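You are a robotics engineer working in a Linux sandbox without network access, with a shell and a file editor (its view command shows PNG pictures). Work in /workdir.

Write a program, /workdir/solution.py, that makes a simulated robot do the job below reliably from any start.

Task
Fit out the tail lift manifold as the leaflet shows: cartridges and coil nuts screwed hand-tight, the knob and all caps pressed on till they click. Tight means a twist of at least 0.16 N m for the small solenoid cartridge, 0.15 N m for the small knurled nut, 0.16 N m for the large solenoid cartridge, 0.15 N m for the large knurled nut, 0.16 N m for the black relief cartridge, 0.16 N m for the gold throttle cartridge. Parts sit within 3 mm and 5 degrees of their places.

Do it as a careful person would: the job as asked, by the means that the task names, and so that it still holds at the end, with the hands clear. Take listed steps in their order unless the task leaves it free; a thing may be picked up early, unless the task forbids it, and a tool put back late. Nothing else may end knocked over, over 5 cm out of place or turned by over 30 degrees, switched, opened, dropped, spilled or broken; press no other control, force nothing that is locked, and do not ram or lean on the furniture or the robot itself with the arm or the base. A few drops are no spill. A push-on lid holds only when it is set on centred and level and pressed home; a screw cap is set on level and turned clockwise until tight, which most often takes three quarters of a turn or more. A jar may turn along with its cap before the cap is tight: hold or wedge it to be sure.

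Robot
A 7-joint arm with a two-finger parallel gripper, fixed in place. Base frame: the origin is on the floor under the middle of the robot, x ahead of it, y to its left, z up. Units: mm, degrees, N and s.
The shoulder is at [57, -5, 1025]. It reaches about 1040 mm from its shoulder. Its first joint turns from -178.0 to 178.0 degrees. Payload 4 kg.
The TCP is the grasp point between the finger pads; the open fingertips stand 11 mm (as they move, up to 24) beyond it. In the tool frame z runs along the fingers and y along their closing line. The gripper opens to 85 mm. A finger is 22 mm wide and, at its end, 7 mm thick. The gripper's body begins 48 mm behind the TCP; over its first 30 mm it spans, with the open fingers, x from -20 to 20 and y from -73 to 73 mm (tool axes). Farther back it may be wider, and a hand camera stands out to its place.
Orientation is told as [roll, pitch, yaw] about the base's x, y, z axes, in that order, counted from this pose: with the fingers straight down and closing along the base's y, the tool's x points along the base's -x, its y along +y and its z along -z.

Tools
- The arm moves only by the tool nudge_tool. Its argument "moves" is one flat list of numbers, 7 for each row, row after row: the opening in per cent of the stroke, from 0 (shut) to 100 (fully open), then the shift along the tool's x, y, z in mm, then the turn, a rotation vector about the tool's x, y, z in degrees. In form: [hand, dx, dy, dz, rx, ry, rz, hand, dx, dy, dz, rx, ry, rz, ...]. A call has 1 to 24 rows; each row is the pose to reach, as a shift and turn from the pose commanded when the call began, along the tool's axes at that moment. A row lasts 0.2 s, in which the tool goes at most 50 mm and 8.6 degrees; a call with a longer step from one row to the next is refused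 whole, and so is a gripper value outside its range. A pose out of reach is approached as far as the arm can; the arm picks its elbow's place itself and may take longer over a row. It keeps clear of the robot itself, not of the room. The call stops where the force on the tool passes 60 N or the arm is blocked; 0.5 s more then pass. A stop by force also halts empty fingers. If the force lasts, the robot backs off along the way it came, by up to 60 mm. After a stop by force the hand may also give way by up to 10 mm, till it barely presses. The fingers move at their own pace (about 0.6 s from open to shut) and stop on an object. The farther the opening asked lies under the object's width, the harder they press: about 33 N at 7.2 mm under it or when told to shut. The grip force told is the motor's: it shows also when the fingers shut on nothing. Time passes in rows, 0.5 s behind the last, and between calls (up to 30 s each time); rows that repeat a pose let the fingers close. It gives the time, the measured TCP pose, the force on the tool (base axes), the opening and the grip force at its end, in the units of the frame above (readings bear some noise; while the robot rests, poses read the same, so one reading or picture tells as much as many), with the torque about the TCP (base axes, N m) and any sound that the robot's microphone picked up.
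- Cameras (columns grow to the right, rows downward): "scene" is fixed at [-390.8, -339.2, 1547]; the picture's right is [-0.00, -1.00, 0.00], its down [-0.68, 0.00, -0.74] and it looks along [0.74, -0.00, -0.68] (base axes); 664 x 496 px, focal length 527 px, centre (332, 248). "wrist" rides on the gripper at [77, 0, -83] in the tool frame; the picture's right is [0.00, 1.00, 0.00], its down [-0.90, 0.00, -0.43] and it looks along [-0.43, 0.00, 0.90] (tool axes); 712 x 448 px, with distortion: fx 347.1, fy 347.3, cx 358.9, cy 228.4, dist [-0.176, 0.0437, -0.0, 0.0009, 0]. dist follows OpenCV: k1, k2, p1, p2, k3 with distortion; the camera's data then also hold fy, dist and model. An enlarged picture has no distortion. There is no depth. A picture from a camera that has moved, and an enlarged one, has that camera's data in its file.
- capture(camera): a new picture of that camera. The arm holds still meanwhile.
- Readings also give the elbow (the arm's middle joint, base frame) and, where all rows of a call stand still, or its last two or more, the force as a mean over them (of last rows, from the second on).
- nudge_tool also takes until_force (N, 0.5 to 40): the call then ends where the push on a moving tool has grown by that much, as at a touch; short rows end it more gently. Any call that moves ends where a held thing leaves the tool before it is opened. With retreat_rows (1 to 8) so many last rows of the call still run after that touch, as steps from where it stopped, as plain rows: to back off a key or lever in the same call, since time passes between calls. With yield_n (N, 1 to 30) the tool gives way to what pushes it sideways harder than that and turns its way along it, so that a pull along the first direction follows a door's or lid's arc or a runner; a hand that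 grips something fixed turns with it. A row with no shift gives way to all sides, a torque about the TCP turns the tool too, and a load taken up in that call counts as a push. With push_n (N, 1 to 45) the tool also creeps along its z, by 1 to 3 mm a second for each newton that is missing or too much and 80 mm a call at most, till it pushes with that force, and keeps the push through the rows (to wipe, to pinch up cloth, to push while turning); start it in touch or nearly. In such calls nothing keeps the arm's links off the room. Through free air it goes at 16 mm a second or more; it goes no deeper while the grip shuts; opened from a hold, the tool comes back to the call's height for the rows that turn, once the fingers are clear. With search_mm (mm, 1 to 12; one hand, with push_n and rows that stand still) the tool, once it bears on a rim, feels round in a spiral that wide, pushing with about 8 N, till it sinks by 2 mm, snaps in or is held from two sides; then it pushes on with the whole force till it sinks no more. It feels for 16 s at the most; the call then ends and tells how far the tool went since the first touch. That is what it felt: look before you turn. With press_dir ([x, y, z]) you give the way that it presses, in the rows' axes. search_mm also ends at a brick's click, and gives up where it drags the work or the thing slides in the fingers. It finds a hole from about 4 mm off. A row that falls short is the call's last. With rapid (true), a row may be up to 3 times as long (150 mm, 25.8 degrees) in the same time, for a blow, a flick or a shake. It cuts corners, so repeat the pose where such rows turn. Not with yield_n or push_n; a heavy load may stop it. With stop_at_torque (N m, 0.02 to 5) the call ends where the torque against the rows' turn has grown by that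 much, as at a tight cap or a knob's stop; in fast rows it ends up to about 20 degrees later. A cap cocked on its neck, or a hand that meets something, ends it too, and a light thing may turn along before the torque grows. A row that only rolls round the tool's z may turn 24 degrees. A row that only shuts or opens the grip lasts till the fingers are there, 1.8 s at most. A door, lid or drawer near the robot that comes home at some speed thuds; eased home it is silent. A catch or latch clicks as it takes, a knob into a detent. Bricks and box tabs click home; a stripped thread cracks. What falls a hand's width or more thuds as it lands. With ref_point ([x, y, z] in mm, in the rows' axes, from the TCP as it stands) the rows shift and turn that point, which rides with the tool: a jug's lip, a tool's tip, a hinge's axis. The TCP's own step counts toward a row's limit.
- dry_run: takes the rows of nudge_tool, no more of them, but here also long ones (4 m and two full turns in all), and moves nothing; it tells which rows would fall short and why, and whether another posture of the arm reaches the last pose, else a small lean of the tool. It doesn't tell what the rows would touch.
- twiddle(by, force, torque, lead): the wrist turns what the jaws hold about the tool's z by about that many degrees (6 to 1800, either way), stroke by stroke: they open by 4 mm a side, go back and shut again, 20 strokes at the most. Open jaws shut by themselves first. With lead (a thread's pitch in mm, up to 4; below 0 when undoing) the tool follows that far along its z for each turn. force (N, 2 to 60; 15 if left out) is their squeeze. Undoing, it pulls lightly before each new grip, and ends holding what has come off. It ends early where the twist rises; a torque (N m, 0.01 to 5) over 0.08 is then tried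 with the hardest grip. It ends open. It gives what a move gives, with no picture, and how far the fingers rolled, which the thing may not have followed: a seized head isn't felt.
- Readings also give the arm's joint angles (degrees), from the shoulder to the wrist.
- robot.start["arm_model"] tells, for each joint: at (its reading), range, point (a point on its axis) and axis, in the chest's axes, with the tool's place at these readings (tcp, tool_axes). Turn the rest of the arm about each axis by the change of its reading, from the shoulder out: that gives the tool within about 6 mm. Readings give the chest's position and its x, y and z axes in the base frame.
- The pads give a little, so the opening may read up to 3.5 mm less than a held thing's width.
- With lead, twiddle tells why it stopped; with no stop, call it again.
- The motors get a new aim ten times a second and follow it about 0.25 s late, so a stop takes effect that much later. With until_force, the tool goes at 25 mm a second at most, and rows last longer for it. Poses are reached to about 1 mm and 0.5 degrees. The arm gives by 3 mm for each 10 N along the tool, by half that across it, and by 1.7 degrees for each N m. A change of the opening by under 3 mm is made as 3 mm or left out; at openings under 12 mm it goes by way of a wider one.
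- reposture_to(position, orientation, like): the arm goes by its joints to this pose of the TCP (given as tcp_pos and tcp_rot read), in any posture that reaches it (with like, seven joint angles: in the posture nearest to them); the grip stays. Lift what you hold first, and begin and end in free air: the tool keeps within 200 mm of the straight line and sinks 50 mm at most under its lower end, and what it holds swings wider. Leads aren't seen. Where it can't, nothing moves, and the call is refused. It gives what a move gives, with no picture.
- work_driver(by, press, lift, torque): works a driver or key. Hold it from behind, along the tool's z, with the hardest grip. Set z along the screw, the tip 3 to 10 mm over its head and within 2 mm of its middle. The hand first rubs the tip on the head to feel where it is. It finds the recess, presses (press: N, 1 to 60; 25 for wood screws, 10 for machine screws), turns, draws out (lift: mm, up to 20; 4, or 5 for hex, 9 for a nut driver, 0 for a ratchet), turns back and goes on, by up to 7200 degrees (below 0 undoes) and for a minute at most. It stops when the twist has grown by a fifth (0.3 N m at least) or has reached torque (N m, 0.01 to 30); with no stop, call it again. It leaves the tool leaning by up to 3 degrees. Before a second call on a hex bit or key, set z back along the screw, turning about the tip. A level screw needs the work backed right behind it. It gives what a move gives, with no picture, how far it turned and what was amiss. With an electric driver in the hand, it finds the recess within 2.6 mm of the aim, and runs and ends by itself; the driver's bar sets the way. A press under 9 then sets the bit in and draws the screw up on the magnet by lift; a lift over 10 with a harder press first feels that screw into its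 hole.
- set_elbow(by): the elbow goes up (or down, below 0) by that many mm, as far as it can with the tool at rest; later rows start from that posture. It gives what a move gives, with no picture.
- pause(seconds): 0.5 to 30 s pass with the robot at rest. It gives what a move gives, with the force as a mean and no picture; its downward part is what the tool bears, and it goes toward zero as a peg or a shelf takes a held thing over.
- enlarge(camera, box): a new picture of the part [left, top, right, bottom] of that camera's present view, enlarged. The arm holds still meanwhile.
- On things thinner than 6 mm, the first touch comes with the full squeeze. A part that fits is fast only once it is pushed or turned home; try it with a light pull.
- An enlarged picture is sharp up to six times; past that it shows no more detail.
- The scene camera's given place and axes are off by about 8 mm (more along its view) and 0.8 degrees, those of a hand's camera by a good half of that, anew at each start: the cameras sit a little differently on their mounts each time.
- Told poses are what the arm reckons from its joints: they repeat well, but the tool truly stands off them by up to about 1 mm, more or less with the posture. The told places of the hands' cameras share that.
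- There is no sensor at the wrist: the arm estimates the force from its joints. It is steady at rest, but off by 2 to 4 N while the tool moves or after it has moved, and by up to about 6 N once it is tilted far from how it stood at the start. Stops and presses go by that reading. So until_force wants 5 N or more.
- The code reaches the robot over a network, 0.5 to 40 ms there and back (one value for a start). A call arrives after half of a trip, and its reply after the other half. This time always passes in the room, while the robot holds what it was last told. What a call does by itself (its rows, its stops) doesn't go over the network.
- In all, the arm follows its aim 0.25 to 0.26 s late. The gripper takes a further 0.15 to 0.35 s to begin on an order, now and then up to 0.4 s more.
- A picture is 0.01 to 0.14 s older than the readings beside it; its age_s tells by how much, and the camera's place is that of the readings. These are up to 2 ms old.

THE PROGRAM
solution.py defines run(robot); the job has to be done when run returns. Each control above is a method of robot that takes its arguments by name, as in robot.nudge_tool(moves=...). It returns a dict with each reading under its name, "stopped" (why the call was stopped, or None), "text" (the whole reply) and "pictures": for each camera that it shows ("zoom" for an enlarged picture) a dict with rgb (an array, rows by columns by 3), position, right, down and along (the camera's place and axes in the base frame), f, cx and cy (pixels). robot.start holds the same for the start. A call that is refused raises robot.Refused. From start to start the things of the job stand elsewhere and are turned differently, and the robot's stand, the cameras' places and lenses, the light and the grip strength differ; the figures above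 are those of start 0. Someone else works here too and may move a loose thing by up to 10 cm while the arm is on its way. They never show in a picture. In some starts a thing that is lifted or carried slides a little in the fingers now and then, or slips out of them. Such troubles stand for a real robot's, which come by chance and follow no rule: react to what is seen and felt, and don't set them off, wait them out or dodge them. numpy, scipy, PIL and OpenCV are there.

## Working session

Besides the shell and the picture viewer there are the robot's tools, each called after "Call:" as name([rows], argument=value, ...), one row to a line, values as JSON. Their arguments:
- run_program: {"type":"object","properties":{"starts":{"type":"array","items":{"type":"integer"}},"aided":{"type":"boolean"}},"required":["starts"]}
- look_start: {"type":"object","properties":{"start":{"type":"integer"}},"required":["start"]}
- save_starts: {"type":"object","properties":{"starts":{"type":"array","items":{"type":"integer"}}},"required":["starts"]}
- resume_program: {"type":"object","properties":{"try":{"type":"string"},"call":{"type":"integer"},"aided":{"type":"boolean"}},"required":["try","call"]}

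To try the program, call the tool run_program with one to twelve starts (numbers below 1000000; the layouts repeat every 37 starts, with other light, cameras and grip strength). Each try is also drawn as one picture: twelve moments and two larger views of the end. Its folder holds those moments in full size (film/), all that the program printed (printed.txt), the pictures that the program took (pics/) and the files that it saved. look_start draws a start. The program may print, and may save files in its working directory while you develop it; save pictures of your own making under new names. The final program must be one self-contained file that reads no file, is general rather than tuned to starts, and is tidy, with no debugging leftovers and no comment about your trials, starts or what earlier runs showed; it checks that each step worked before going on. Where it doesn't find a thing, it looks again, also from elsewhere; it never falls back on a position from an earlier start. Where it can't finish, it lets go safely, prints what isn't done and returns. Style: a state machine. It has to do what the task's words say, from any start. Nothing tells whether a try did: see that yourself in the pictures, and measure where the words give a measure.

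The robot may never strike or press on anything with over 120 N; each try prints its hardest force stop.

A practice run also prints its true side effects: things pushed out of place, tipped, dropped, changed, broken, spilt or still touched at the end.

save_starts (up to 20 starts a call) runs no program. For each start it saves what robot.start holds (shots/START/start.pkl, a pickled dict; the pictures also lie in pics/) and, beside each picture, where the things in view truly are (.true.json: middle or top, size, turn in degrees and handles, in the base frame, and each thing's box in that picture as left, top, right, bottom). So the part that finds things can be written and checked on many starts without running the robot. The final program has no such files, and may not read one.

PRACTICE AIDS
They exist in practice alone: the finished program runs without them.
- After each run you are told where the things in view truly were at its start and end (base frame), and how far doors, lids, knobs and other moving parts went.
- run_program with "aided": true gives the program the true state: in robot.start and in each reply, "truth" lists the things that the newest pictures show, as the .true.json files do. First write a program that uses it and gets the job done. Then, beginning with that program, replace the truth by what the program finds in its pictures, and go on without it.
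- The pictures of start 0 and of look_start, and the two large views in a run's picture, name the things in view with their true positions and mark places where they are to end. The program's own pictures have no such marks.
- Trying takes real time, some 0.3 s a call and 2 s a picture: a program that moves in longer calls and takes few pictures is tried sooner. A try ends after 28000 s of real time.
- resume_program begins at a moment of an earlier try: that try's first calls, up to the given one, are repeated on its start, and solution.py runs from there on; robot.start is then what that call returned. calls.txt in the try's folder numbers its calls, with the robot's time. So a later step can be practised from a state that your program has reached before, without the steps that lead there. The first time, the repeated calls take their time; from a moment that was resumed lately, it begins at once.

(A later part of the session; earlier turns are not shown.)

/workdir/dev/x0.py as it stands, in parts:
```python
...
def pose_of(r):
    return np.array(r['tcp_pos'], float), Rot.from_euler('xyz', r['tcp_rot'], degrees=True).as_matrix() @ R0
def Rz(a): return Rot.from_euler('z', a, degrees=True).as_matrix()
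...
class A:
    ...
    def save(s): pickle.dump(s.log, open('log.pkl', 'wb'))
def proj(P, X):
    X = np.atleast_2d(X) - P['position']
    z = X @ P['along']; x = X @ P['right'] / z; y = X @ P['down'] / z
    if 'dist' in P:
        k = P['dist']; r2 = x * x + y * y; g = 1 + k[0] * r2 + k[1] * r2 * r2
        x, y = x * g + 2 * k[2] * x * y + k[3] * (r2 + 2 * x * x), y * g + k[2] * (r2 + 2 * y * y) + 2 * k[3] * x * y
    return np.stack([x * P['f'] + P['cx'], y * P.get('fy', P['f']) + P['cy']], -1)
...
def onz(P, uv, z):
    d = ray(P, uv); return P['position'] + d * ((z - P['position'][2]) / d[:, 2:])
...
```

Call:
run_program(starts=[0], aided=true)

```text
start 0: the program ran to its end; ended at 105 s after 93 calls; force stops 0; side effects: none; picture: runs/004_start0/film.png
truly, at the start (base frame, mm): small coil spacer middle [725.0, -218.0, 744.0], turned -17.0 degrees; small valve coil middle [474.0, -79.0, 760.0], turned 51.0 degrees; large coil spacer middle [259.0, -325.0, 744.0], turned -66.0 degrees; large valve coil middle [424.0, -181.0, 765.0], turned -57.0 degrees; small solenoid cartridge middle [857.0, -36.0, 753.0], turned -106.0 degrees; small knurled nut middle [330.0, -227.0, 747.0], turned -56.0 degrees; large solenoid cartridge middle [666.0, -283.0, 757.0], turned 60.0 degrees; large knurled nut middle [619.0, -62.0, 747.0], turned -69.0 degrees; black relief cartridge middle [797.0, -149.0, 757.0], turned 62.0 degrees; gold throttle cartridge middle [771.0, 91.0, 753.0], turned -97.0 degrees; orange tamper cap middle [186.0, -514.0, 752.0], turned -162.0 degrees; green throttle knob middle [346.0, -655.0, 749.0], turned -138.0 degrees; red port cap middle [151.0, -335.0, 748.0], turned -37.0 degrees; yellow port cap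 middle [406.0, -501.0, 748.0], turned -112.0 degrees; yellow port cap middle [236.0, -547.0, 748.0], turned -109.0 degrees; black port cap middle [228.0, -458.0, 748.0], turned -33.0 degrees
truly, at the end (base frame, mm): small coil spacer middle [725.0, -218.0, 744.0], turned -17.0 degrees; small valve coil middle [474.0, -79.0, 760.0], turned 51.0 degrees; large coil spacer middle [259.0, -325.0, 744.0], turned -66.0 degrees; large valve coil middle [424.0, -181.0, 765.0], turned -57.0 degrees; small solenoid cartridge middle [857.0, -36.0, 753.0], turned -106.0 degrees; small knurled nut middle [330.0, -227.0, 747.0], turned -56.0 degrees; large solenoid cartridge middle [666.0, -283.0, 757.0], turned 60.0 degrees; large knurled nut middle [619.0, -62.0, 747.0], turned -69.0 degrees; black relief cartridge middle [797.0, -149.0, 757.0], turned 62.0 degrees; gold throttle cartridge middle [771.0, 91.0, 753.0], turned -97.0 degrees; orange tamper cap middle [186.0, -514.0, 752.0], turned -162.0 degrees; green throttle knob middle [346.0, -655.0, 749.0], turned -138.0 degrees; red port cap middle [151.0, -335.0, 748.0], turned -37.0 degrees; yellow port cap middle [406.0, -501.0, 748.0], turned -112.0 degrees; yellow port cap middle [236.0, -547.0, 748.0], turned -109.0 degrees; black port cap middle [228.0, -458.0, 748.0], turned -33.0 degrees
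1000.  ] err [31.98 39.15  0.3 ] [ 1.   -1.95 -4.85] None F [1.6, 1.3, 0.3] w 85.2 t 72.5 1.57 []
go [ 194.22 -546.75  903.94] err [-0.22  0.25 -0.34] [-0.18  0.5   0.17] None F [0.9, 0.6, 0.9] w 85.2 t 73.6 0.41 []
pic 22 orange tamper cap 0.52
go [ 194.  -546.5 1000. ] err [  0.    1.  -64.6] [ 0.2 -0.6 -0. ] None F [1.5, 0.2, 1.2] w 85.2 t 74.7 0.27 []
go [ 331.9  -623.04 1000.  ] err [-5.1   4.44 -3.  ] [-0.    0.9   0.41] None F [0.3, 0.1, 0.4] w 85.2 t 78.0 0.74 []
go [ 331.9  -623.04  900.67] err [ 0.6  -0.26  0.63] [-0.   -0.1  -0.19] None F [-0.1, -0.1, 2.1] w 85.2 t 79.3 0.5 []
pic 23 green throttle knob 0.52
go [ 332.5 -623.3 1000. ] err [-0.7  1.1 -1.4] [-0.2 -0.3 -0. ] None F [-0.3, 0.5, -0.5] w 85.2 t 80.9 0.4 []
go [ 160.12 -367.51 1000.  ] err [-0.02  0.71 -0.9 ] [ 0.18 -0.1   0.25] None F [1.0, -1.1, -0.1] w 85.2 t 83.4 0.58 []
go [ 160.12 -367.51  899.94] err [ 0.38 -1.29 -0.24] [-0.15  0.4  -0.11] None F [1.1, 0.7, 2.9] w 85.2 t 84.5 0.4 []
pic 24 red port cap 0.49
go [ 160.5 -368.8 1000. ] err [-0.4  0.9  0.7] [-0.  -0.3 -0. ] None F [0.1, 0.2, -0.7] w 85.2 t 85.8 0.31 []
go [ 386.03 -472.34 1000.  ] err [1.17 0.74 0.  ] [-0.1   0.3  -0.04] None F [-0.7, 0.9, -0.3] w 85.2 t 87.8 0.5 []
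go [ 386.03 -472.34  899.67] err [-0.73 -0.26 -0.47] [ 0.3  -0.3  -0.04] None F [-0.2, 2.3, 0.4] w 85.2 t 88.9 0.3 []
pic 25 yellow port cap 0.57
go [ 385.3 -472.6 1000. ] err [-0.7 -0.9  0.1] [-0.2 -0.2  0. ] None F [0.6, 0.3, -0.4] w 85.2 t 90.1 0.3 []
go [ 246.5  -579.09 1000.  ] err [53.7  41.29  0.3 ] [  1.45 -10.03  -6.64] None F [0.9, 1.4, -0.6] w 85.2 t 92.8 0.67 []
go [ 246.5  -579.09  899.94] err [44.   36.39 83.46] [ 1.22 -8.66 -5.27] None F [0.9, -0.4, 0.3] w 85.2 t 93.5 0.22 []
pic 26 yellow port cap 0.55
go [ 290.5 -542.7 1000. ] err [ -1.3   1.1 -10.4] [ 0.27 -0.4   0.09] None F [1.4, -0.1, -0.9] w 85.2 t 94.3 0.21 []
go [ 239.81 -489.63 1000.  ] err [0.49 0.13 0.3 ] [-0.53 -0.    0.07] None F [1.3, 0.7, 0.0] w 85.2 t 95.3 0.42 []
go [ 239.81 -489.63  899.94] err [ 0.09  0.03 -0.34] [ 0.4 -0.  -0.2] None F [1.4, 0.1, 0.2] w 85.2 t 96.6 0.32 []
pic 27 black port cap 0.39
go [ 330. -330. 1000.] err [-0.1 -0.6  0.2] [0.1 0.  0. ] None F [-0.1, 0.1, -0.7] w 85.2 t 98.7 0.53 []
pic 28 gripper 0.47
go [ 330. -330. 1000.] err [ 0.4 -0.1  0.1] [0.1 0.1 0.2] None F [0.6, 0.9, 0.3] w 85.2 t 101.8 0.71 []
pic 29 gripper 0.55
go [ 330. -330. 1000.] err [ 0.2 -0.2  0. ] [ 0.   0.  -0.1] None F [0.8, -0.5, 0.9] w 26.0 t 104.9 0.61 []
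pic 30 gripper 0.44
```

```bash
cd /workdir; ls runs/004_start0; cut -c1-170 runs/004_start0/printed.txt | head -90; cat > dev/mont.py <<'EOF'
import sys, cv2, numpy as np, glob
def mont(ims, cols, out, scale=1.0, labels=None):
    h=max(i.shape[0] for i in ims); w=max(i.shape[1] for i in ims)
    rows=(len(ims)+cols-1)//cols
    M=np.zeros((rows*h,cols*w,3),np.uint8)
    for k,i in enumerate(ims):
        M[k//cols*h:k//cols*h+i.shape[0],k%cols*w:k%cols*w+i.shape[1]]=i
        if labels: cv2.putText(M,str(labels[k]),(k%cols*w+4,k//cols*h+int(18/scale)),0,0.55/scale,(0,0,255),max(1,int(1.5/scale)))
    if scale!=1: M=cv2.resize(M,None,fx=scale,fy=scale,interpolation=cv2.INTER_AREA)
    cv2.imwrite(out,M)
if __name__=='__main__':
    d=sys.argv[1]; cols=int(sys.argv[2]); sc=float(sys.argv[3]); ids=[]
    for a in sys.argv[4:]:
        if '-' in a: x,y=a.split('-'); ids+=range(int(x),int(y)+1)
        else: ids.append(int(a))
    fs=[sorted(glob.glob(f'{d}/pics/{i:03d}_*.png'))[0] for i in ids]
    mont([cv2.imread(f) for f in fs],cols,'tmp/a.png',sc,ids)
EOF
ls runs/004_start0/pics | grep png | tr '\n' ' '
```

```text
calls.txt
film
film.png
log.pkl
pics
printed.txt
solution.py
go [ 416.28 -332.28 1037.73] err [-0.28 -0.22  0.07] [ 0.   0.1 -0.2] None F [-0.8, 1.8, 0.6] w 85.2 t 2.8 0.64 []
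time_s: 2.8
tcp_pos: [416.0, -332.5, 1037.8]
tcp_rot: [0.0, 0.1, -44.8]
contact_force: [-0.8, 1.8, 0.6]
wrist_torque: [-0.23, -0.02, -0.06]
width: 85.2
finger_force: 0.1
joint angles: [-70.2, 32.5, -48.1, 74.4, 23.7, 83.2, 159.2]
elbow: [128.1, -212.1, 1382.0]
joints allow a turn about the tool's z of: [360.0, -40.0]
chest position: [-0.1, 0.0, 1024.9]
chest axes: [[1.0, -0.0001, 0.0], [0.0001, 1.0, -0.0001], [0.0, 0.0001, 1.0]]
pic 0 over 0.67
pic 1 over 0.51
go [ 529.9  -297.43  917.94] err [ 0.6   0.23 -0.44] [ 0.03 -0.1   0.36] None F [0.4, 0.5, 1.6] w 85.2 t 4.4 0.4 []
pic 2 top 0.54
go [ 480.55 -347.06  917.94] err [ 0.25 -0.34  0.46] [-0.31  0.2  -0.18] None F [2.3, 0.2, -0.1] w 85.2 t 5.3 0.24 []
pic 3 top 0.56
go [ 431.2  -396.69  917.94] err [-0.4  -0.31 -0.34] [-0.24 -0.2   0.09] None F [1.1, 1.3, -0.2] w 85.2 t 6.2 0.26 []
pic 4 top 0.49
go [ 381.85 -446.32  917.94] err [-0.05 -0.68  0.86] [0.36 0.1  0.09] None F [1.3, -0.1, 0.2] w 85.2 t 7.3 0.34 []
pic 5 top 0.53
go [ 407.22 -210.22  931.64] err [-0.72  0.62 -0.24] [-0.25 -0.1   0.09] None F [-1.8, 1.8, 1.0] w 85.2 t 9.9 0.71 []
pic 6 side 0.55
go [ 294.42 -323.66  931.64] err [ 0.58 -0.64  0.46] [-0.05 -0.2  -0.26] None F [0.0, 1.9, -0.1] w 85.2 t 11.6 0.4 []
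pic 7 side 0.52
go [ 447.72 -332.28 1037.73] err [ 1.28 -0.32 -0.83] [ 0.3 -0.1  0.1] None F [-2.1, 0.3, 1.1] w 85.2 t 14.9 0.74 []
pic 8 yaw 0.64
[-60.3, 33.3, -36.7, 68.9, 19.2, 84.0, 71.1]
go [ 432.   -325.77 1037.73] err [-0.1   0.27  0.07] [-0.1 -0.2 -0.3] None F [-0.2, 1.2, 0.4] w 85.2 t 16.8 0.42 []
pic 9 yaw 0.63
[-68.2, 33.6, -49.1, 73.2, 25.0, 83.8, 111.9]
go [ 409.77 -348.   1037.73] err [-0.07 -0.4  -0.33] [-0.4  0.   0. ] None F [0.7, 0.8, 2.1] w 85.2 t 20.1 0.77 []
pic 10 yaw 0.54
[-77.5, 65.0, -110.1, 72.5, 69.5, 115.1, 175.8]
go [ 416.28 -363.72 1037.73] err [-6.88 16.82 -0.83] [ 0.06  0.13 44.  ] None F [0.4, 1.0, 1.6] w 85.2 t 20.8 0.23 []
pic 11 yaw 0.59
[-76.6, 66.7, -113.2, 73.3, 72.1, 117.5, 175.1]
go [ 409.4 -346.9 1000. ] err [ 0.3 -0.3  0.2] [0.1 0.  0. ] None F [-0.5, 0.2, 0.6] w 85.2 t 21.7 0.24 []
go [ 691.79 -207.16 1000.  ] err [-0.39 -0.44  1.3 ] [-0.1   0.1   0.13] None F [-1.5, 0.9, 0.6] w 85.2 t 24.6 0.64 []
go [ 691.79 -207.16  895.67] err [0.61 1.06 0.23] [-0.   -0.2  -0.27] None F [0.3, 0.9, 0.5] w 85.2 t 26.5 0.55 []
pic 12 small coil spacer 0.46
go [ 692.4 -206.1 1000. ] err [ 0.  -0.8  0.4] [-0.2  0.  -0.1] None F [0.1, 1.0, 1.9] w 85.2 t 27.6 0.31 []
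go [ 507.18  -85.29 1000.  ] err [-0.68  0.09 -0.8 ] [ 0.08 -0.1   0.25] None F [1.5, -0.9, -0.4] w 85.2 t 29.3 0.45 []
go [507.18 -85.29 911.94] err [0.32 1.49 0.46] [-0.02  0.3   0.25] None F [1.5, 0.5, 2.8] w 85.2 t 30.4 0.27 []
pic 13 small valve coil 0.62
go [ 507.5  -83.8 1000. ] err [-0.4 -0.8  0.2] [-0.1 -0.3  0. ] None F [0.2, -0.2, -0.9] w 85.2 t 31.7 0.36 []
go [ 276.82 -353.68 1000.  ] err [ 1.48 -1.42 -0.9 ] [-0.15  0.4  -0.3 ] None F [0.7, 1.4, 1.0] w 85.2 t 34.0 0.53 []
go [ 276.82 -353.68  895.94] err [ 0.28 -0.22  0.66] [ 0.33 -0.1   0.15] None F [1.2, -0.3, 0.6] w 85.2 t 35.1 0.34 []
pic 14 large coil spacer 0.59
go [ 277.1 -353.9 1000. ] err [ 0.  -0.3 -0.6] [-0.1 -0.2  0. ] None F [1.0, 0.6, 0.5] w 85.2 t 36.3 0.34 []
go [ 454.28 -195.94 1000.  ] err [-0.68  0.64 -0.4 ] [0.08 0.4  0.04] None F [0.8, -0.1, 0.1] w 85.2 t 38.0 0.56 []
go [ 454.28 -195.94  916.94] err [1.02 0.34 0.16] [-0.05 -0.2  -0.32] None F [1.0, 0.9, 0.8] w 85.2 t 39.1 0.3 []
pic 15 large valve coil 0.46
go [ 455.3 -195.6 1000. ] err [-0.3 -0.2  0.6] [ 0.  -0.2 -0. ] None F [0.9, 0.8, -1.6] w 85.2 t 40.4 0.32 []
go [ 822.1   -34.43 1000.  ] err [-142.6   -61.57   -0.7 ] [-2.05  9.58  9.01] None F [0.8, 1.3, 0.5] w 85.2 t 43.3 0.71 []
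go [822.1  -34.43 904.67] err [-137.4   -60.07   90.63] [-2.06  8.98  8.52] None F [0.1, -1.4, 0.2] w 85.2 t 44.1 0.39 []
pic 16 small solenoid cartridge 0.48
go [ 684.7  -94.5 1000. ] err [-0.3  0.1 -1.8] [ 0.  -0.1 -0. ] None F [0.4, 0.8, -1.6] w 85.2 t 44.9 0.22 []
go [ 355.96 -248.59 1000.  ] err [-1.16  1.09  0.1 ] [-0.17 -0.5   0.14] None F [1.8, -0.4, 0.6] w 85.2 t 47.6 0.63 []
go [ 355.96 -248.59  898.94] err [ 0.14 -0.01 -0.24] [-0.07  0.4   0.14] None F [0.3, 0.8, 0.6] w 85.2 t 48.7 0.29 []
pic 17 small knurled nut 0.56
go [ 356.1 -248.6 1000. ] err [-0.5 -0.1  0.7] [ 0.  -0.4  0. ] None F [1.1, -0.3, -1.5] w 85.2 t 49.9 0.29 []
go [ 634.32 -268.28 1000.  ] err [ 0.58  1.58 -3.5 ] [ 0.1   0.6  -0.32] None F [-0.5, 0.6, 0.2] w 85.2 t 51.8 0.46 []
go [ 634.32 -268.28  908.67] err [-0.02 -0.32  2.03] [-0.1  -0.    0.28] None F [0.5, 0.3, 2.8] w 85.2 t 52.9 0.29 []
pic 18 large solenoid cartridge 0.62
go [ 634.3 -268.6 1000. ] err [-0.3  0.8 -1.3] [ 0.   0.  -0.1] None F [-0.1, -0.3, -0.1] w 85.2 t 54.0 0.27 []
go [ 652.56  -65.7  1000.  ] err [ -9.66 -93.9   -1.5 ] [ -1.7  -12.59   8.47] None F [1.1, -2.2, -0.4] w 85.2 t 55.5 0.49 []
go [652.56 -65.7  898.94] err [ -8.06 -61.9   64.86] [-1.01 -8.53  5.79] None F [0.5, 0.2, 0.9] w 85.2 t 56.4 0.25 []
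pic 19 large knurled nut 0.54
go [ 644.5 -127.6 1000. ] err [ -1.2  -0.2 -29.8] [-0.  -0.1  0. ] None F [1.5, 0.7, 0.4] w 85.2 t 57.1 0.17 []
go [ 762.75 -142.1  1000.  ] err [-109.85   13.7   -27.9 ] [ 0.58 14.91  0.82] None F [0.2, 0.0, 1.1] w 85.2 t 57.8 0.19 []
go [ 762.75 -142.1   908.67] err [-70.85   8.9   41.13] [0.36 9.5  0.48] None F [0.5, 0.4, 0.1] w 85.2 t 60.0 0.47 []
pic 20 black relief cartridge 0.56
go [ 691.9 -133.2 1000. ] err [ -0.3   0.3 -46.5] [ 0.  -0.1  0. ] None F [0.0, 0.2, -1.5] w 85.2 t 61.4 0.31 []
go [ 736.35   86.58 1000.  ] err [ -5.45 -23.68  -5.5 ] [0.08 0.9  2.46] None F [0.8, -0.1, 0.7] w 85.2 t 64.1 0.57 []
go [736.35  86.58 904.67] err [-0.05  0.12  0.03] [-0.1  -0.1  -0.24] None F [1.0, -0.9, 1.2] w 85.2 t 65.4 0.29 []
pic 21 gold throttle cartridge 0.61
go [ 736.3   86.7 1000. ] err [ -0.5  -0.3 -11.1] [-0.1 -0.  -0. ] None F [0.7, 0.1, -0.2] w 85.2 t 66.8 0.4 []
go [ 194.22 -546.75 1000.  ] err [31.98 39.15  0.3 ] [ 1.   -1.95 -4.85] None F [1.6, 1.3, 0.3] w 85.2 t 72.5 1.57 []
go [ 194.22 -546.75  903.94] err [-0.22  0.25 -0.34] [-0.18  0.5   0.17] None F [0.9, 0.6, 0.9] w 85.2 t 73.6 0.41 []
pic 22 orange tamper cap 0.52
go [ 194.  -546.5 1000. ] err [  0.    1.  -64.6] [ 0.2 -0.6 -0. ] None F [1.5, 0.2, 1.2] w 85.2 t 74.7 0.27 []
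go [ 331.9  -623.04 1000.  ] err [-5.1   4.44 -3.  ] [-0.    0.9   0.41] None F [0.3, 0.1, 0.4] w 85.2 t 78.0 0.74 []
go [ 331.9  -623.04  900.67] err [ 0.6  -0.26  0.63] [-0.   -0.1  -0.19] None F [-0.1, -0.1, 2.1] w 85.2 t 79.3 0.5 []
pic 23 green throttle knob 0.52
go [ 332.5 -623.3 1000. ] err [-0.7  1.1 -1.4] [-0.2 -0.3 -0. ] None F [-0.3, 0.5, -0.5] w 85.2 t 80.9 0.4 []
go [ 160.12 -367.51 1000.  ] err [-0.02  0.71 -0.9 ] [ 0.18 -0.1   0.25] None F [1.0, -1.1, -0.1] w 85.2 t 83.4 0.58 []
go [ 160.12 -367.51  899.94] err [ 0.38 -1.29 -0.24] [-0.15  0.4  -0.11] None F [1.1, 0.7, 2.9] w 85.2 t 84.5 0.4 []
000_scene.png 000_wrist.png 002_wrist.png 003_zoom.png 005_zoom.png 008_zoom.png 010_zoom.png 012_zoom.png 014_zoom.png 017_zoom.png 019_wrist.png 022_wrist.png 024_wrist.png 026_wrist.png 031_zoom.png 036_zoom.png 040_zoom.png 045_zoom.png 050_zoom.png 055_zoom.png 059_zoom.png 064_zoom.png 069_zoom.png 074_zoom.png 079_zoom.png 084_zoom.png 089_zoom.png 094_zoom.png 098_zoom.png 103_zoom.png 105_zoom.png 108_zoom.png 110_zoom.png 
```

```bash
cd /workdir; cat > dev/ml.py <<'EOF'
import sys, pickle, cv2
sys.path.insert(0,'/workdir/dev')
from mont import mont
d=sys.argv[1]; cols=int(sys.argv[2]); sc=float(sys.argv[3]); ids=[]
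for a in sys.argv[4:]:
    if '-' in a: x,y=a.split('-'); ids+=range(int(x),int(y)+1)
    else: ids.append(int(a))
L=pickle.load(open(d+'/log.pkl','rb'))
mont([L[i]['pic']['rgb'][...,::-1].copy() for i in ids],cols,'tmp/a.png',sc,[f"{i} {L[i]['tag']}" for i in ids])
EOF
python3 dev/ml.py runs/004_start0 2 1 0 1 2 5 6 7; cp tmp/a.png tmp/b.png;  python3 dev/ml.py runs/004_start0 3 1 28 29 30
```

```text
(no output)
```

View /workdir/tmp/b.png

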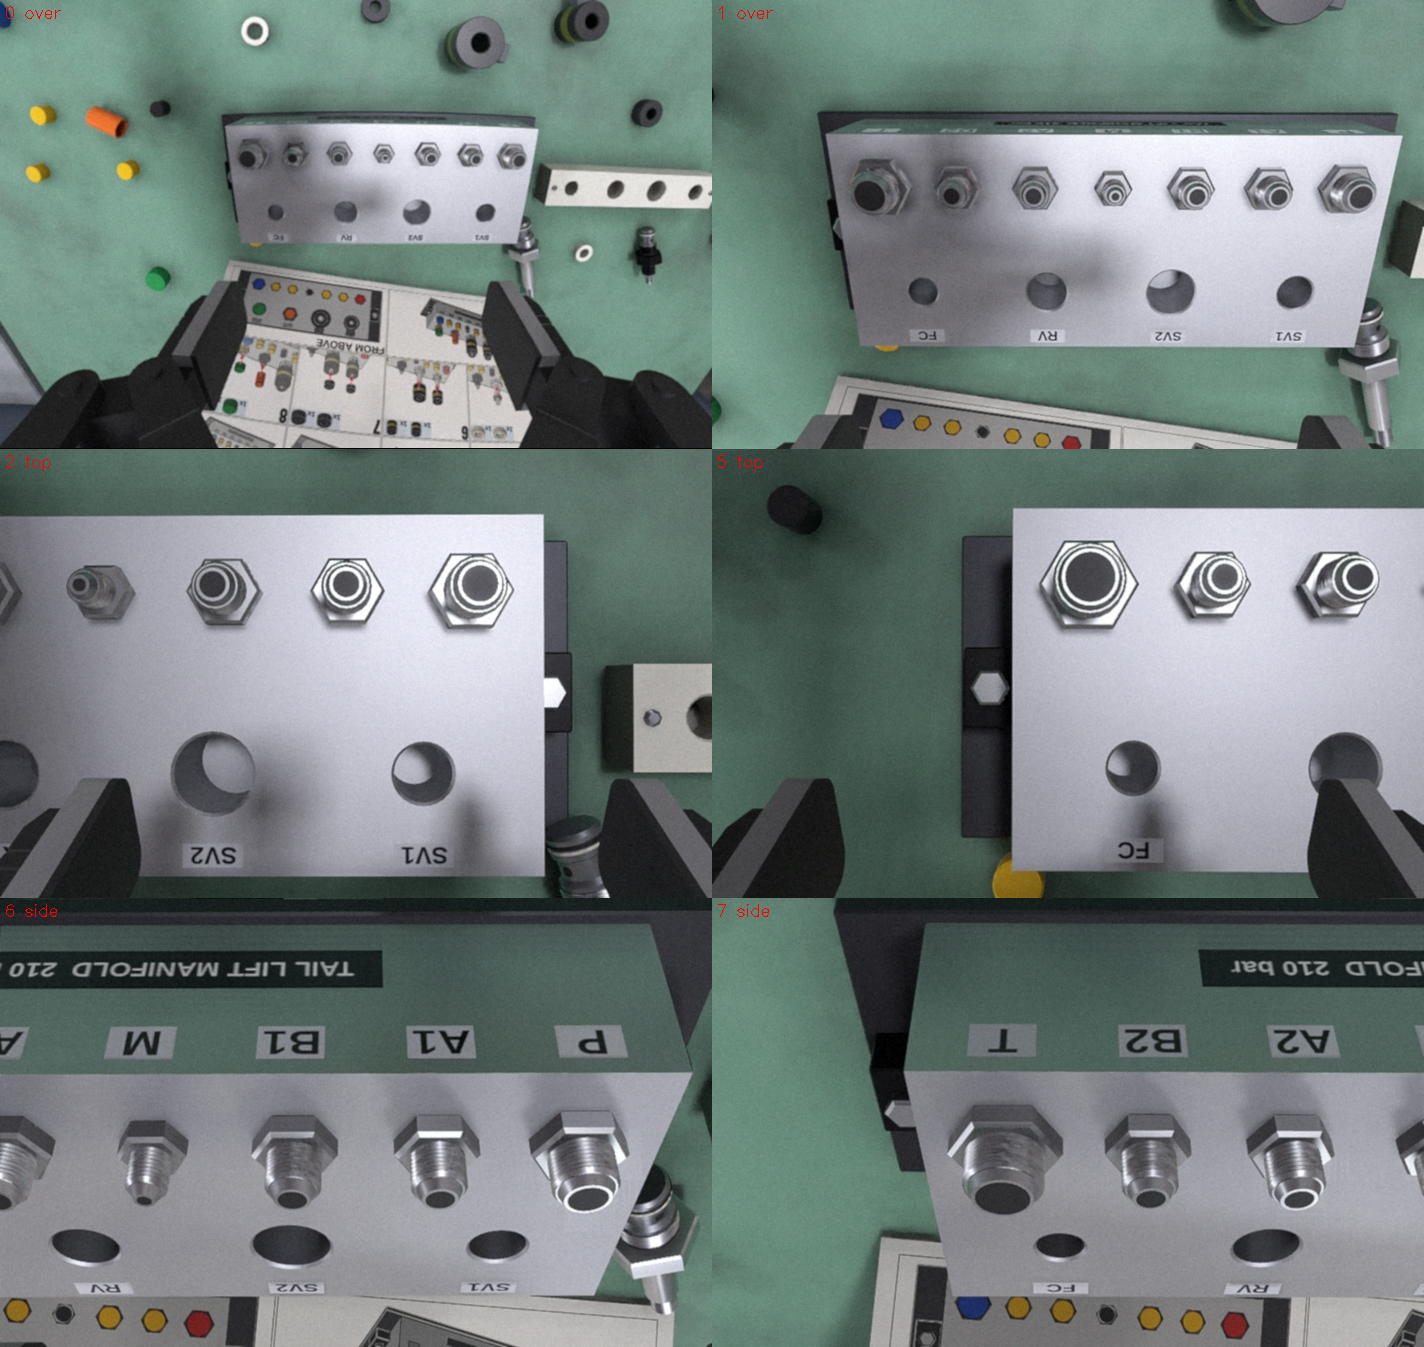

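View /workdir/tmp/a.png

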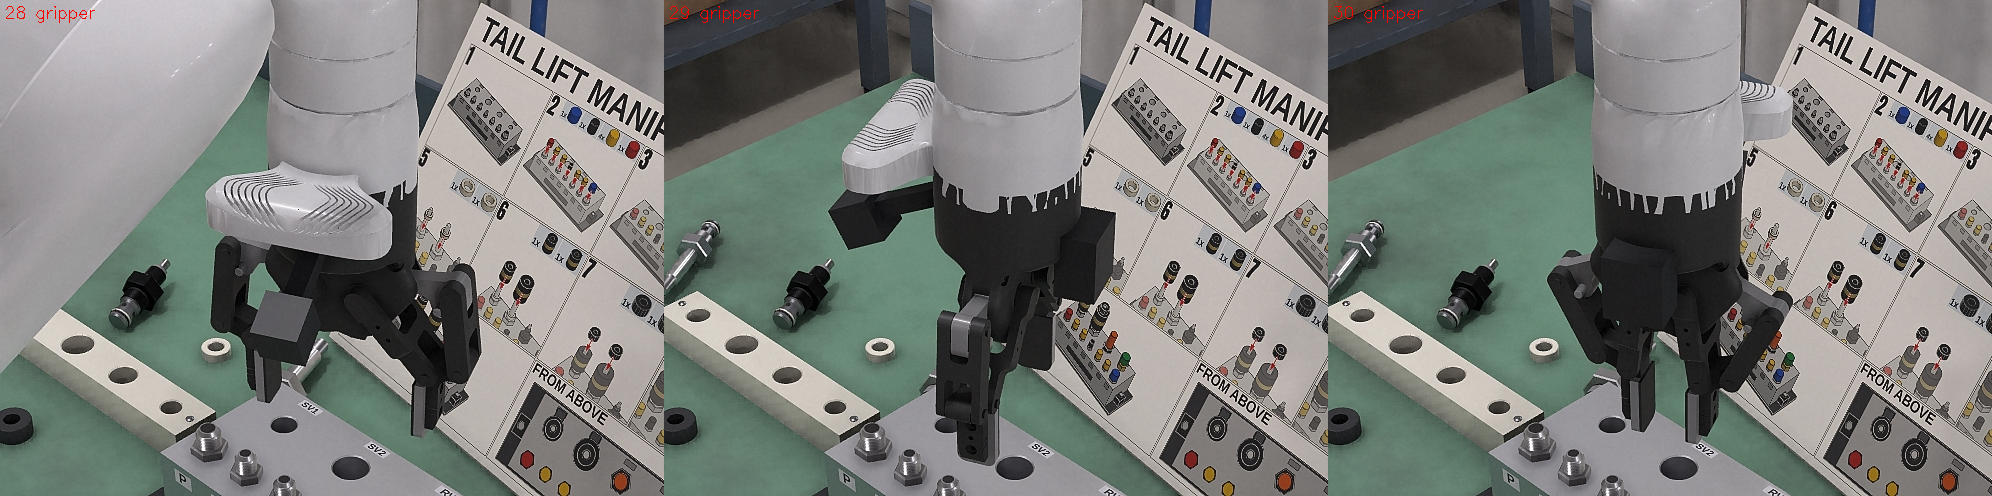

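```bash
cd /workdir; python3 dev/ml.py runs/004_start0 4 0.7 12-27
```

```text
(no output)
```

View /workdir/tmp/a.png

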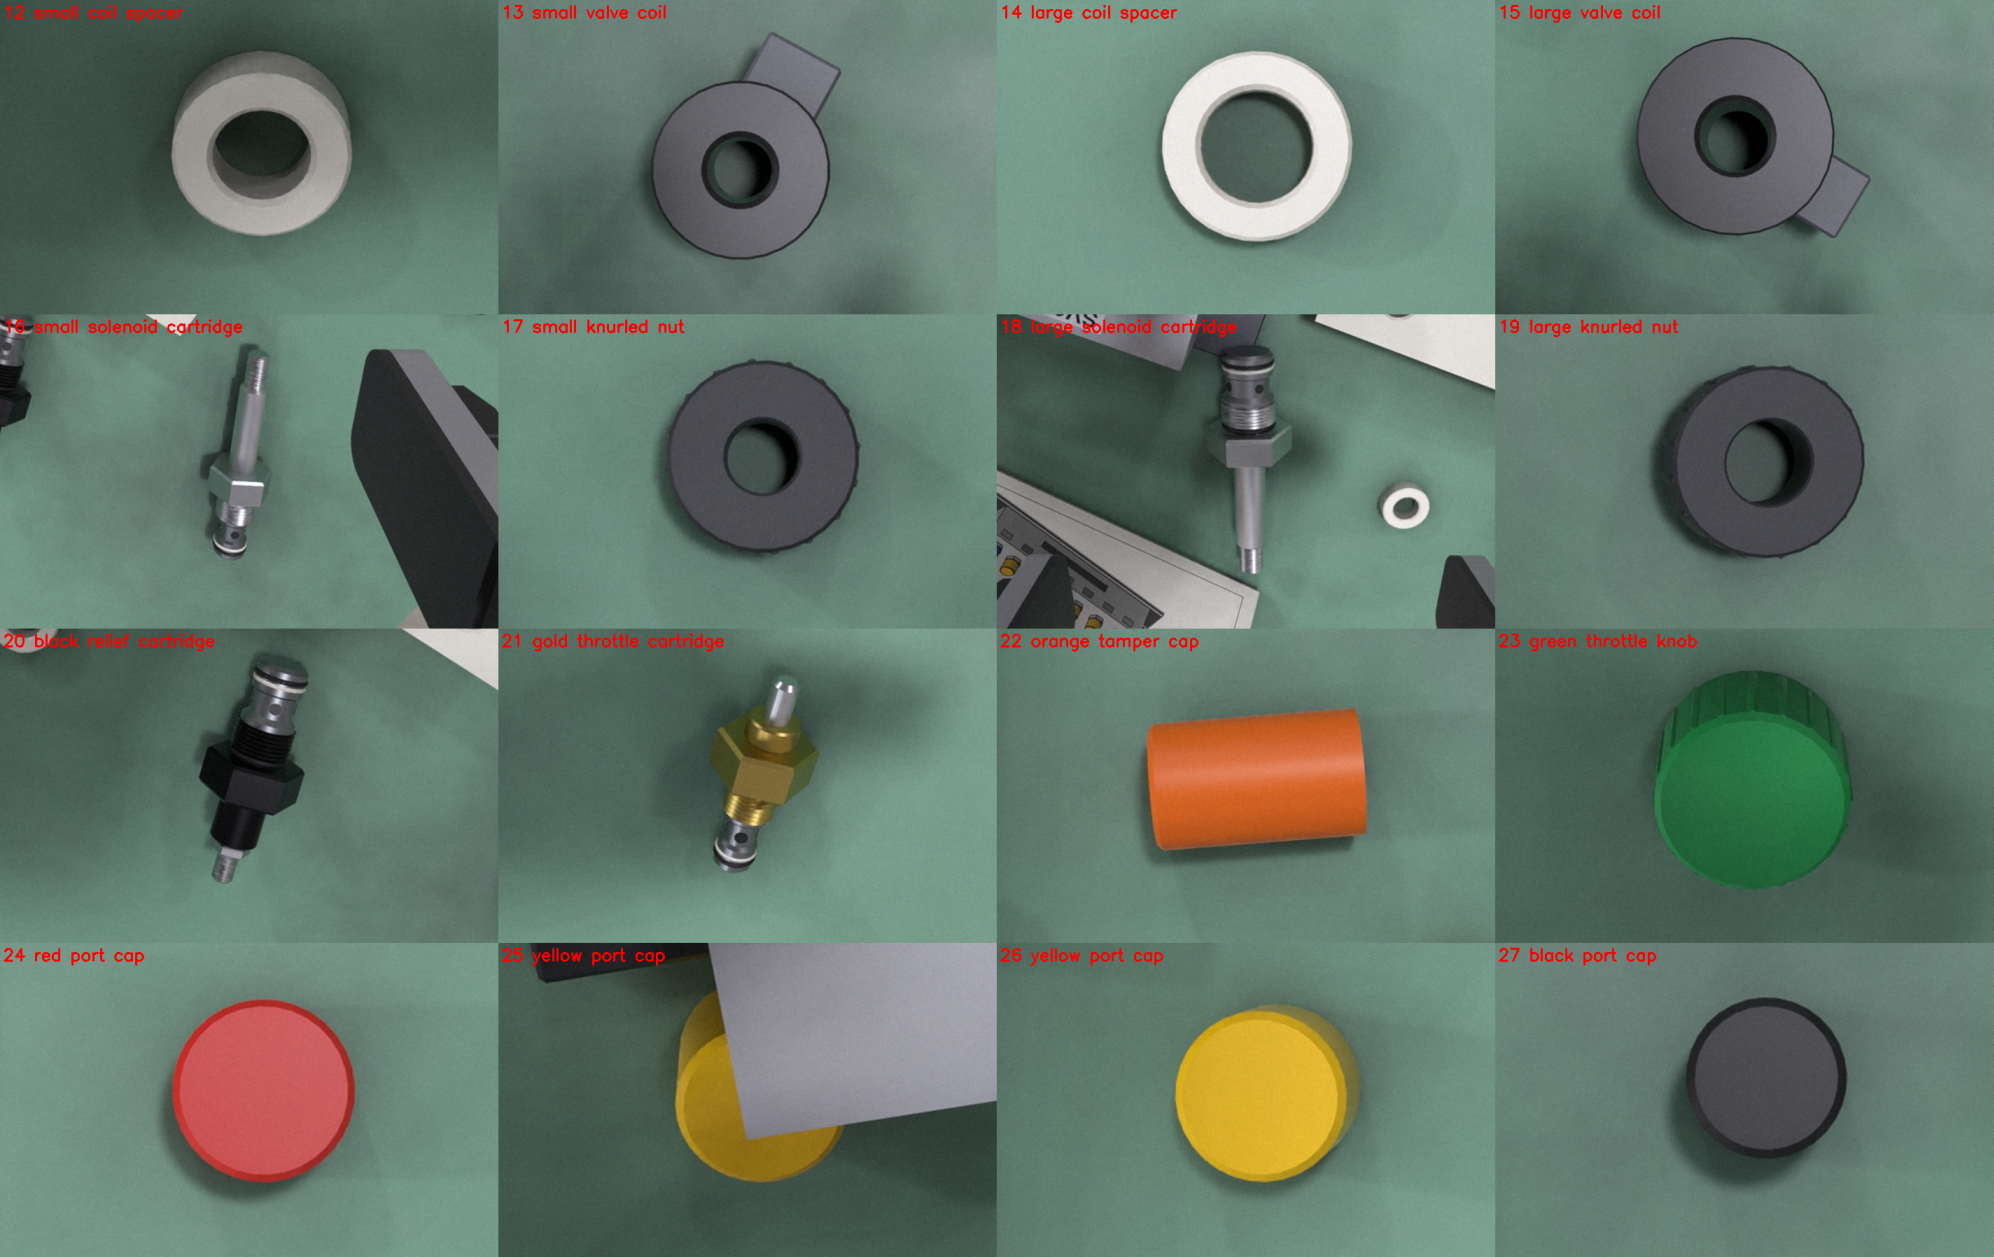

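```bash
cd /workdir; cat > tmp/ba.py <<'EOF'
exec(open('dev/x0.py').read())
from scipy.optimize import least_squares
from scipy.ndimage import map_coordinates, gaussian_filter
L=pickle.load(open('runs/004_start0/log.pkl','rb'))
for l in L[:4]:
    P=l['pic']; print(l['box'],P['f'],P['cx'],P['cy'],P['rgb'].shape)
    p,R=pose_of(l['state']); print(R.T@(P['position']-p), (R.T@P['along']).round(4), R.T@P['right'])
def cor(P,c):
    Q=dict(P); M=np.stack([P['right'],P['down'],P['along']],1); Q['position']=P['position']+M@c[:3]
    M=M@Rot.from_rotvec(c[3:6],degrees=True).as_matrix(); Q['right'],Q['down'],Q['along']=M.T; return Q
# hand-picked correspondences for a start
P=L[2]['pic']; print(onz(P,[(543,66),(545,428),(423,325),(213,325)],806), onz(P,[(483,134),(345,136),(210,137),(78,136)],828))
P=L[5]['pic']; print(onz(P,[(302,60),(302,423),(421,319),(634,320)],806), onz(P,[(378,128),(511,128),(648,128)],828))
EOF
python3 tmp/ba.py
```

```text
None 347.1 358.9 228.4 (448, 712, 3)
[ 77.43  -0.08 -83.26] [-0.43  0.    0.9 ] [-0.  1. -0.]
[np.float64(173.63703921338737), np.float64(63.44279985808775), np.float64(544.7585764346768), np.float64(296.9574749636182)] 604.4 357.7 320.7 (449, 712, 3)
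[ 77.22  -0.16 -83.17] [-0.43  0.    0.9 ] [-0.  1. -0.]
[np.float64(182.31597182509088), np.float64(116.99890462479104), np.float64(534.1497591620157), np.float64(338.37746744353024)] 655.4 358.6 227.3 (449, 712, 3)
[ 77.33   0.18 -83.06] [-0.43  0.    0.9 ] [ 0.  1. -0.]
[np.float64(182.85271990314712), np.float64(118.21662632879111), np.float64(532.97214716234), np.float64(338.516490671654)] 660.8 360.9 225.3 (449, 712, 3)
[ 77.48   0.06 -82.57] [-0.43  0.    0.9 ] [ 0.  1. -0.]
[[ 512.48 -191.04  806.  ]
 [ 598.28 -276.76  806.  ]
 [ 544.96 -280.99  806.  ]
 [ 494.92 -330.54  806.  ]] [[ 513.48 -226.48  828.  ]
 [ 484.32 -256.17  828.  ]
 [ 455.56 -285.03  828.  ]
 [ 427.01 -312.85  828.  ]]
[[ 305.81 -395.74  806.  ]
 [ 391.51 -481.27  806.  ]
 [ 394.99 -428.71  806.  ]
 [ 445.19 -378.82  806.  ]] [[ 341.68 -396.71  828.  ]
 [ 369.89 -368.51  828.  ]
 [ 398.88 -339.52  828.  ]]
```

```bash
cd /workdir; cat > tmp/ba.py <<'EOF'
exec(open('dev/x0.py').read())
from scipy.optimize import least_squares
from scipy.ndimage import map_coordinates, gaussian_filter
import sys; sys.path.insert(0,'dev'); from mont import mont
L=pickle.load(open('runs/004_start0/log.pkl','rb'))[:12]
def cor(P,c):
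    Q=dict(P); M=np.stack([P['right'],P['down'],P['along']],1); Q['position']=P['position']+M@c[:3]
    M=M@Rot.from_rotvec(c[3:6],degrees=True).as_matrix(); Q['right'],Q['down'],Q['along']=M.T; return Q
x=np.r_[np.zeros(6),452,-336,806,-135.3, 290,120, -105,-35,35,105, 26, 10.5,14,12,9.2, -120,-80,-40,0,40,80,120, -34, 22,22,22,22,22,22,22, 5,3.7,3.7,2,3.7,3.7,7.5]
def pts(x):
    l,w=x[10:12]/2; A=[];T=[];K=[]
    for a,b in (((-l,-w),(l,-w)),((l,-w),(l,w)),((l,w),(-l,w)),((-l,w),(-l,-w))):
        for t in np.linspace(.04,.96,30): A.append([a[0]+(b[0]-a[0])*t,a[1]+(b[1]-a[1])*t,0]); T.append(np.r_[np.subtract(b,a)/np.linalg.norm(np.subtract(b,a)),0]); K.append(0)
    for i in range(4):
        for t in np.linspace(0,2*np.pi,16,endpoint=False): A.append([x[12+i]+x[17+i]*np.cos(t),x[16]+x[17+i]*np.sin(t),0]); T.append([-np.sin(t),np.cos(t),0]); K.append(1)
    for i in range(7):
        for t in np.linspace(0,2*np.pi,12,endpoint=False): A.append([x[21+i]+x[36+i]*np.cos(t),x[28]+x[36+i]*np.sin(t),x[29+i]]); T.append([-np.sin(t),np.cos(t),0]); K.append(2)
    R=Rz(x[9]); return np.array(A)@R.T+x[6:9],np.array(T)@R.T,np.array(K)
G=[gaussian_filter(np.log(l['pic']['rgb'].astype(float)+15),(0.8,0.8,0)) for l in L]
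for it,reach in enumerate([4,3,2,1.5,1.2,1,1,.8]):
    A,T,K=pts(x); obs=[]
    for l,g in zip(L,G):
        P=cor(l['pic'],x); uv=proj(P,A); t=proj(P,A+T*.1)-uv; t/=np.linalg.norm(t,axis=1)[:,None]; n=np.c_[t[:,1],-t[:,0]]
        sc=P['f']/np.median((A-P['position'])@P['along'])
        out=proj(P,A+np.cross(T,[0,0,1])*.1)-uv; n*=np.sign((n*out).sum(1))[:,None]
        s=np.arange(-reach*sc-1,reach*sc+1.01,.25); q=uv[:,None]+s[None,:,None]*n[:,None]
        pr=np.stack([map_coordinates(g[...,c],[q[...,1],q[...,0]],order=1) for c in range(3)],-1)
        d=np.gradient(pr,axis=1)*4
        sco=np.where((K==0)[:,None],np.linalg.norm(d,axis=2),d.sum(2)/1.7); sco=gaussian_filter(sco,(0,2))
        j=sco.argmax(1); ok=(q[...,0].min(1)>1)&(q[...,0].max(1)<710)&(q[...,1].min(1)>1)&(q[...,1].max(1)<446)&(sco.max(1)>.04)&(j>0)&(j<len(s)-1)
        if sc<1.5: ok&=K==0
        if it<2: ok&=K==0
        obs.append((ok,uv+s[j][:,None]*n,n,sc))
    x0=x.copy()
    def res(x):
        A=pts(x)[0]
        return np.concatenate([((proj(cor(l['pic'],x),A)-o[1])*o[2]).sum(1)[o[0]]/o[3] for l,o in zip(L,obs)]+[(x-x0)*.01])
    r=least_squares(res,x,loss='soft_l1',f_scale=.2,max_nfev=12); x=r.x
    print(it,len(r.fun),np.median(abs(r.fun)).round(3))
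print('cam',x[:6],'pose',x[6:10],'size',x[10:12],'cav',x[12:17],x[17:21],'\nports',x[21:29],'h',x[29:36],'r',x[36:])
for l,o in zip(L,obs):
    e=((proj(cor(l['pic'],x),pts(x)[0])-o[1])*o[2]).sum(1)[o[0]]/o[3]; print(np.median(abs(e)).round(2),end=' ')
np.save('tmp/cal0.npy',x)
ims=[]
for i in (2,5,6,7):
    im=L[i]['pic']['rgb'][...,::-1].copy()
    for p in proj(cor(L[i]['pic'],x),pts(x)[0]): cv2.circle(im,tuple(np.round(p*16).astype(int)),16,(0,0,255),-1,16,4)
    ims.append(im)
mont(ims,2,'tmp/a.png')
EOF
python3 tmp/ba.py
```

```text
0 1047 0.404
1 1073 0.377
2 1766 0.382
3 1744 0.361
4 1707 0.354
5 1659 0.327
6 1644 0.326
7 1577 0.293
cam [-1.78  2.16 -2.59 -0.22 -0.15  0.11] pose [ 451.46 -339.57  808.47 -135.28] size [291.95 120.96] cav [-104.81  -34.87   35.54  105.32   26.22] [ 9.87 13.65 11.36  8.36] 
ports [-120.26  -79.91  -39.69    0.44   40.21   80.32  120.51  -33.79] h [21.97 22.   22.18 22.3  22.71 22.73 22.77] r [5.35 3.85 3.82 1.78 3.8  3.85 7.35]
0.37 0.4 0.18 0.37 0.32 0.1 0.24 0.26 0.12 0.52 0.75 0.28 
```

View /workdir/tmp/a.png

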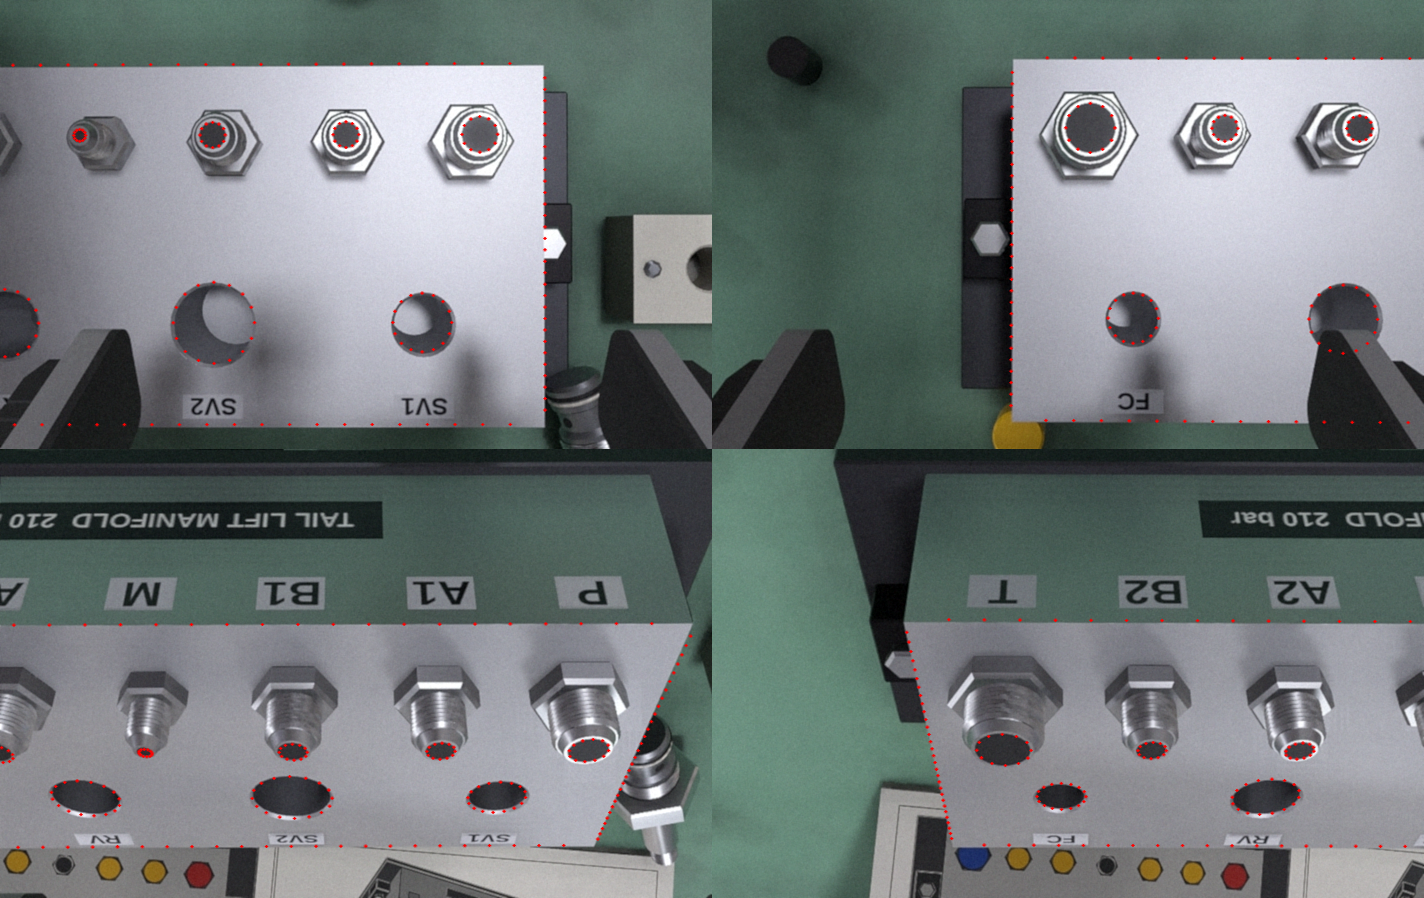

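```bash
cd /workdir; python3 - <<'EOF'
s=open('tmp/ba.py').read()
s=s.replace("G=[gaussian_filter(np.log(l['pic']['rgb'].astype(float)+15),(0.8,0.8,0)) for l in L]","G=[gaussian_filter(l['pic']['rgb'].astype(float)/120,(0.6,0.6,0)) for l in L]; x=np.r_[np.load('tmp/cal0.npy'),np.zeros(72)]\nfor i,l in enumerate(L): l['i']=i\nPP=lambda l,x: cor(cor(l['pic'],x),x[43+6*l['i']:])")
s=s.replace("cor(l['pic'],x); uv","PP(l,x); uv").replace("proj(cor(l['pic'],x),","proj(PP(l,x),").replace("proj(cor(L[i]['pic'],x),","proj(PP(L[i],x),")
s=s.replace("[4,3,2,1.5,1.2,1,1,.8]","[2,2,1.5,1.2,1,.8]").replace("+[(x-x0)*.01])","+[(x-x0)*.01,x[43:]*np.tile([.2,.2,.2,1,1,1],12),[50*(x[15]-x[12]-210),50*(x[27]-x[21]-240)]])").replace("np.save('tmp/cal0.npy',x)","print(x[43:].reshape(-1,6))").replace("x[36:])","x[36:43])")
exec(s)
EOF
```

```text
0 1211 0.069
1 1218 0.079
2 1886 0.077
3 1907 0.057
4 1893 0.074
5 1886 0.086
cam [-1.85  2.01 -1.04 -0.18 -0.21 -0.01] pose [ 451.2  -339.96  807.94 -135.04] size [290.62 120.45] cav [-104.75  -34.79   35.1   105.25   25.38] [ 9.97 13.74 11.59  8.51] 
ports [-120.02  -80.03  -40.     -0.01   39.98   79.98  119.98  -34.24] h [22.32 22.31 22.28 22.29 22.27 22.31 22.31] r [5.38 3.89 3.9  1.89 3.88 3.91 7.41]
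0.12 0.11 0.05 0.04 0.05 0.04 0.09 0.06 0.09 0.12 0.13 0.12 [[ 0.46 -0.28  0.21  0.07 -0.03 -0.  ]
 [-0.11 -0.25 -0.08  0.11  0.1   0.04]
 [-0.65 -0.55  0.42  0.05  0.11 -0.05]
 [-1.05  0.03  0.94 -0.15 -0.01  0.23]
 [-0.08  0.15 -0.23 -0.12 -0.05 -0.03]
 [ 0.52 -0.04 -0.07 -0.13 -0.07 -0.07]
 [ 0.41  0.04 -0.35  0.06 -0.05  0.01]
 [-0.21 -0.01  0.1   0.1   0.15 -0.05]
 [ 0.02 -0.23 -0.23 -0.14  0.14 -0.11]
 [ 0.5   0.5   0.23 -0.08 -0.07  0.05]
 [-0.03  0.12 -0.86  0.1  -0.22  0.05]
 [-0.04  0.54 -0.02  0.08 -0.   -0.02]]
```

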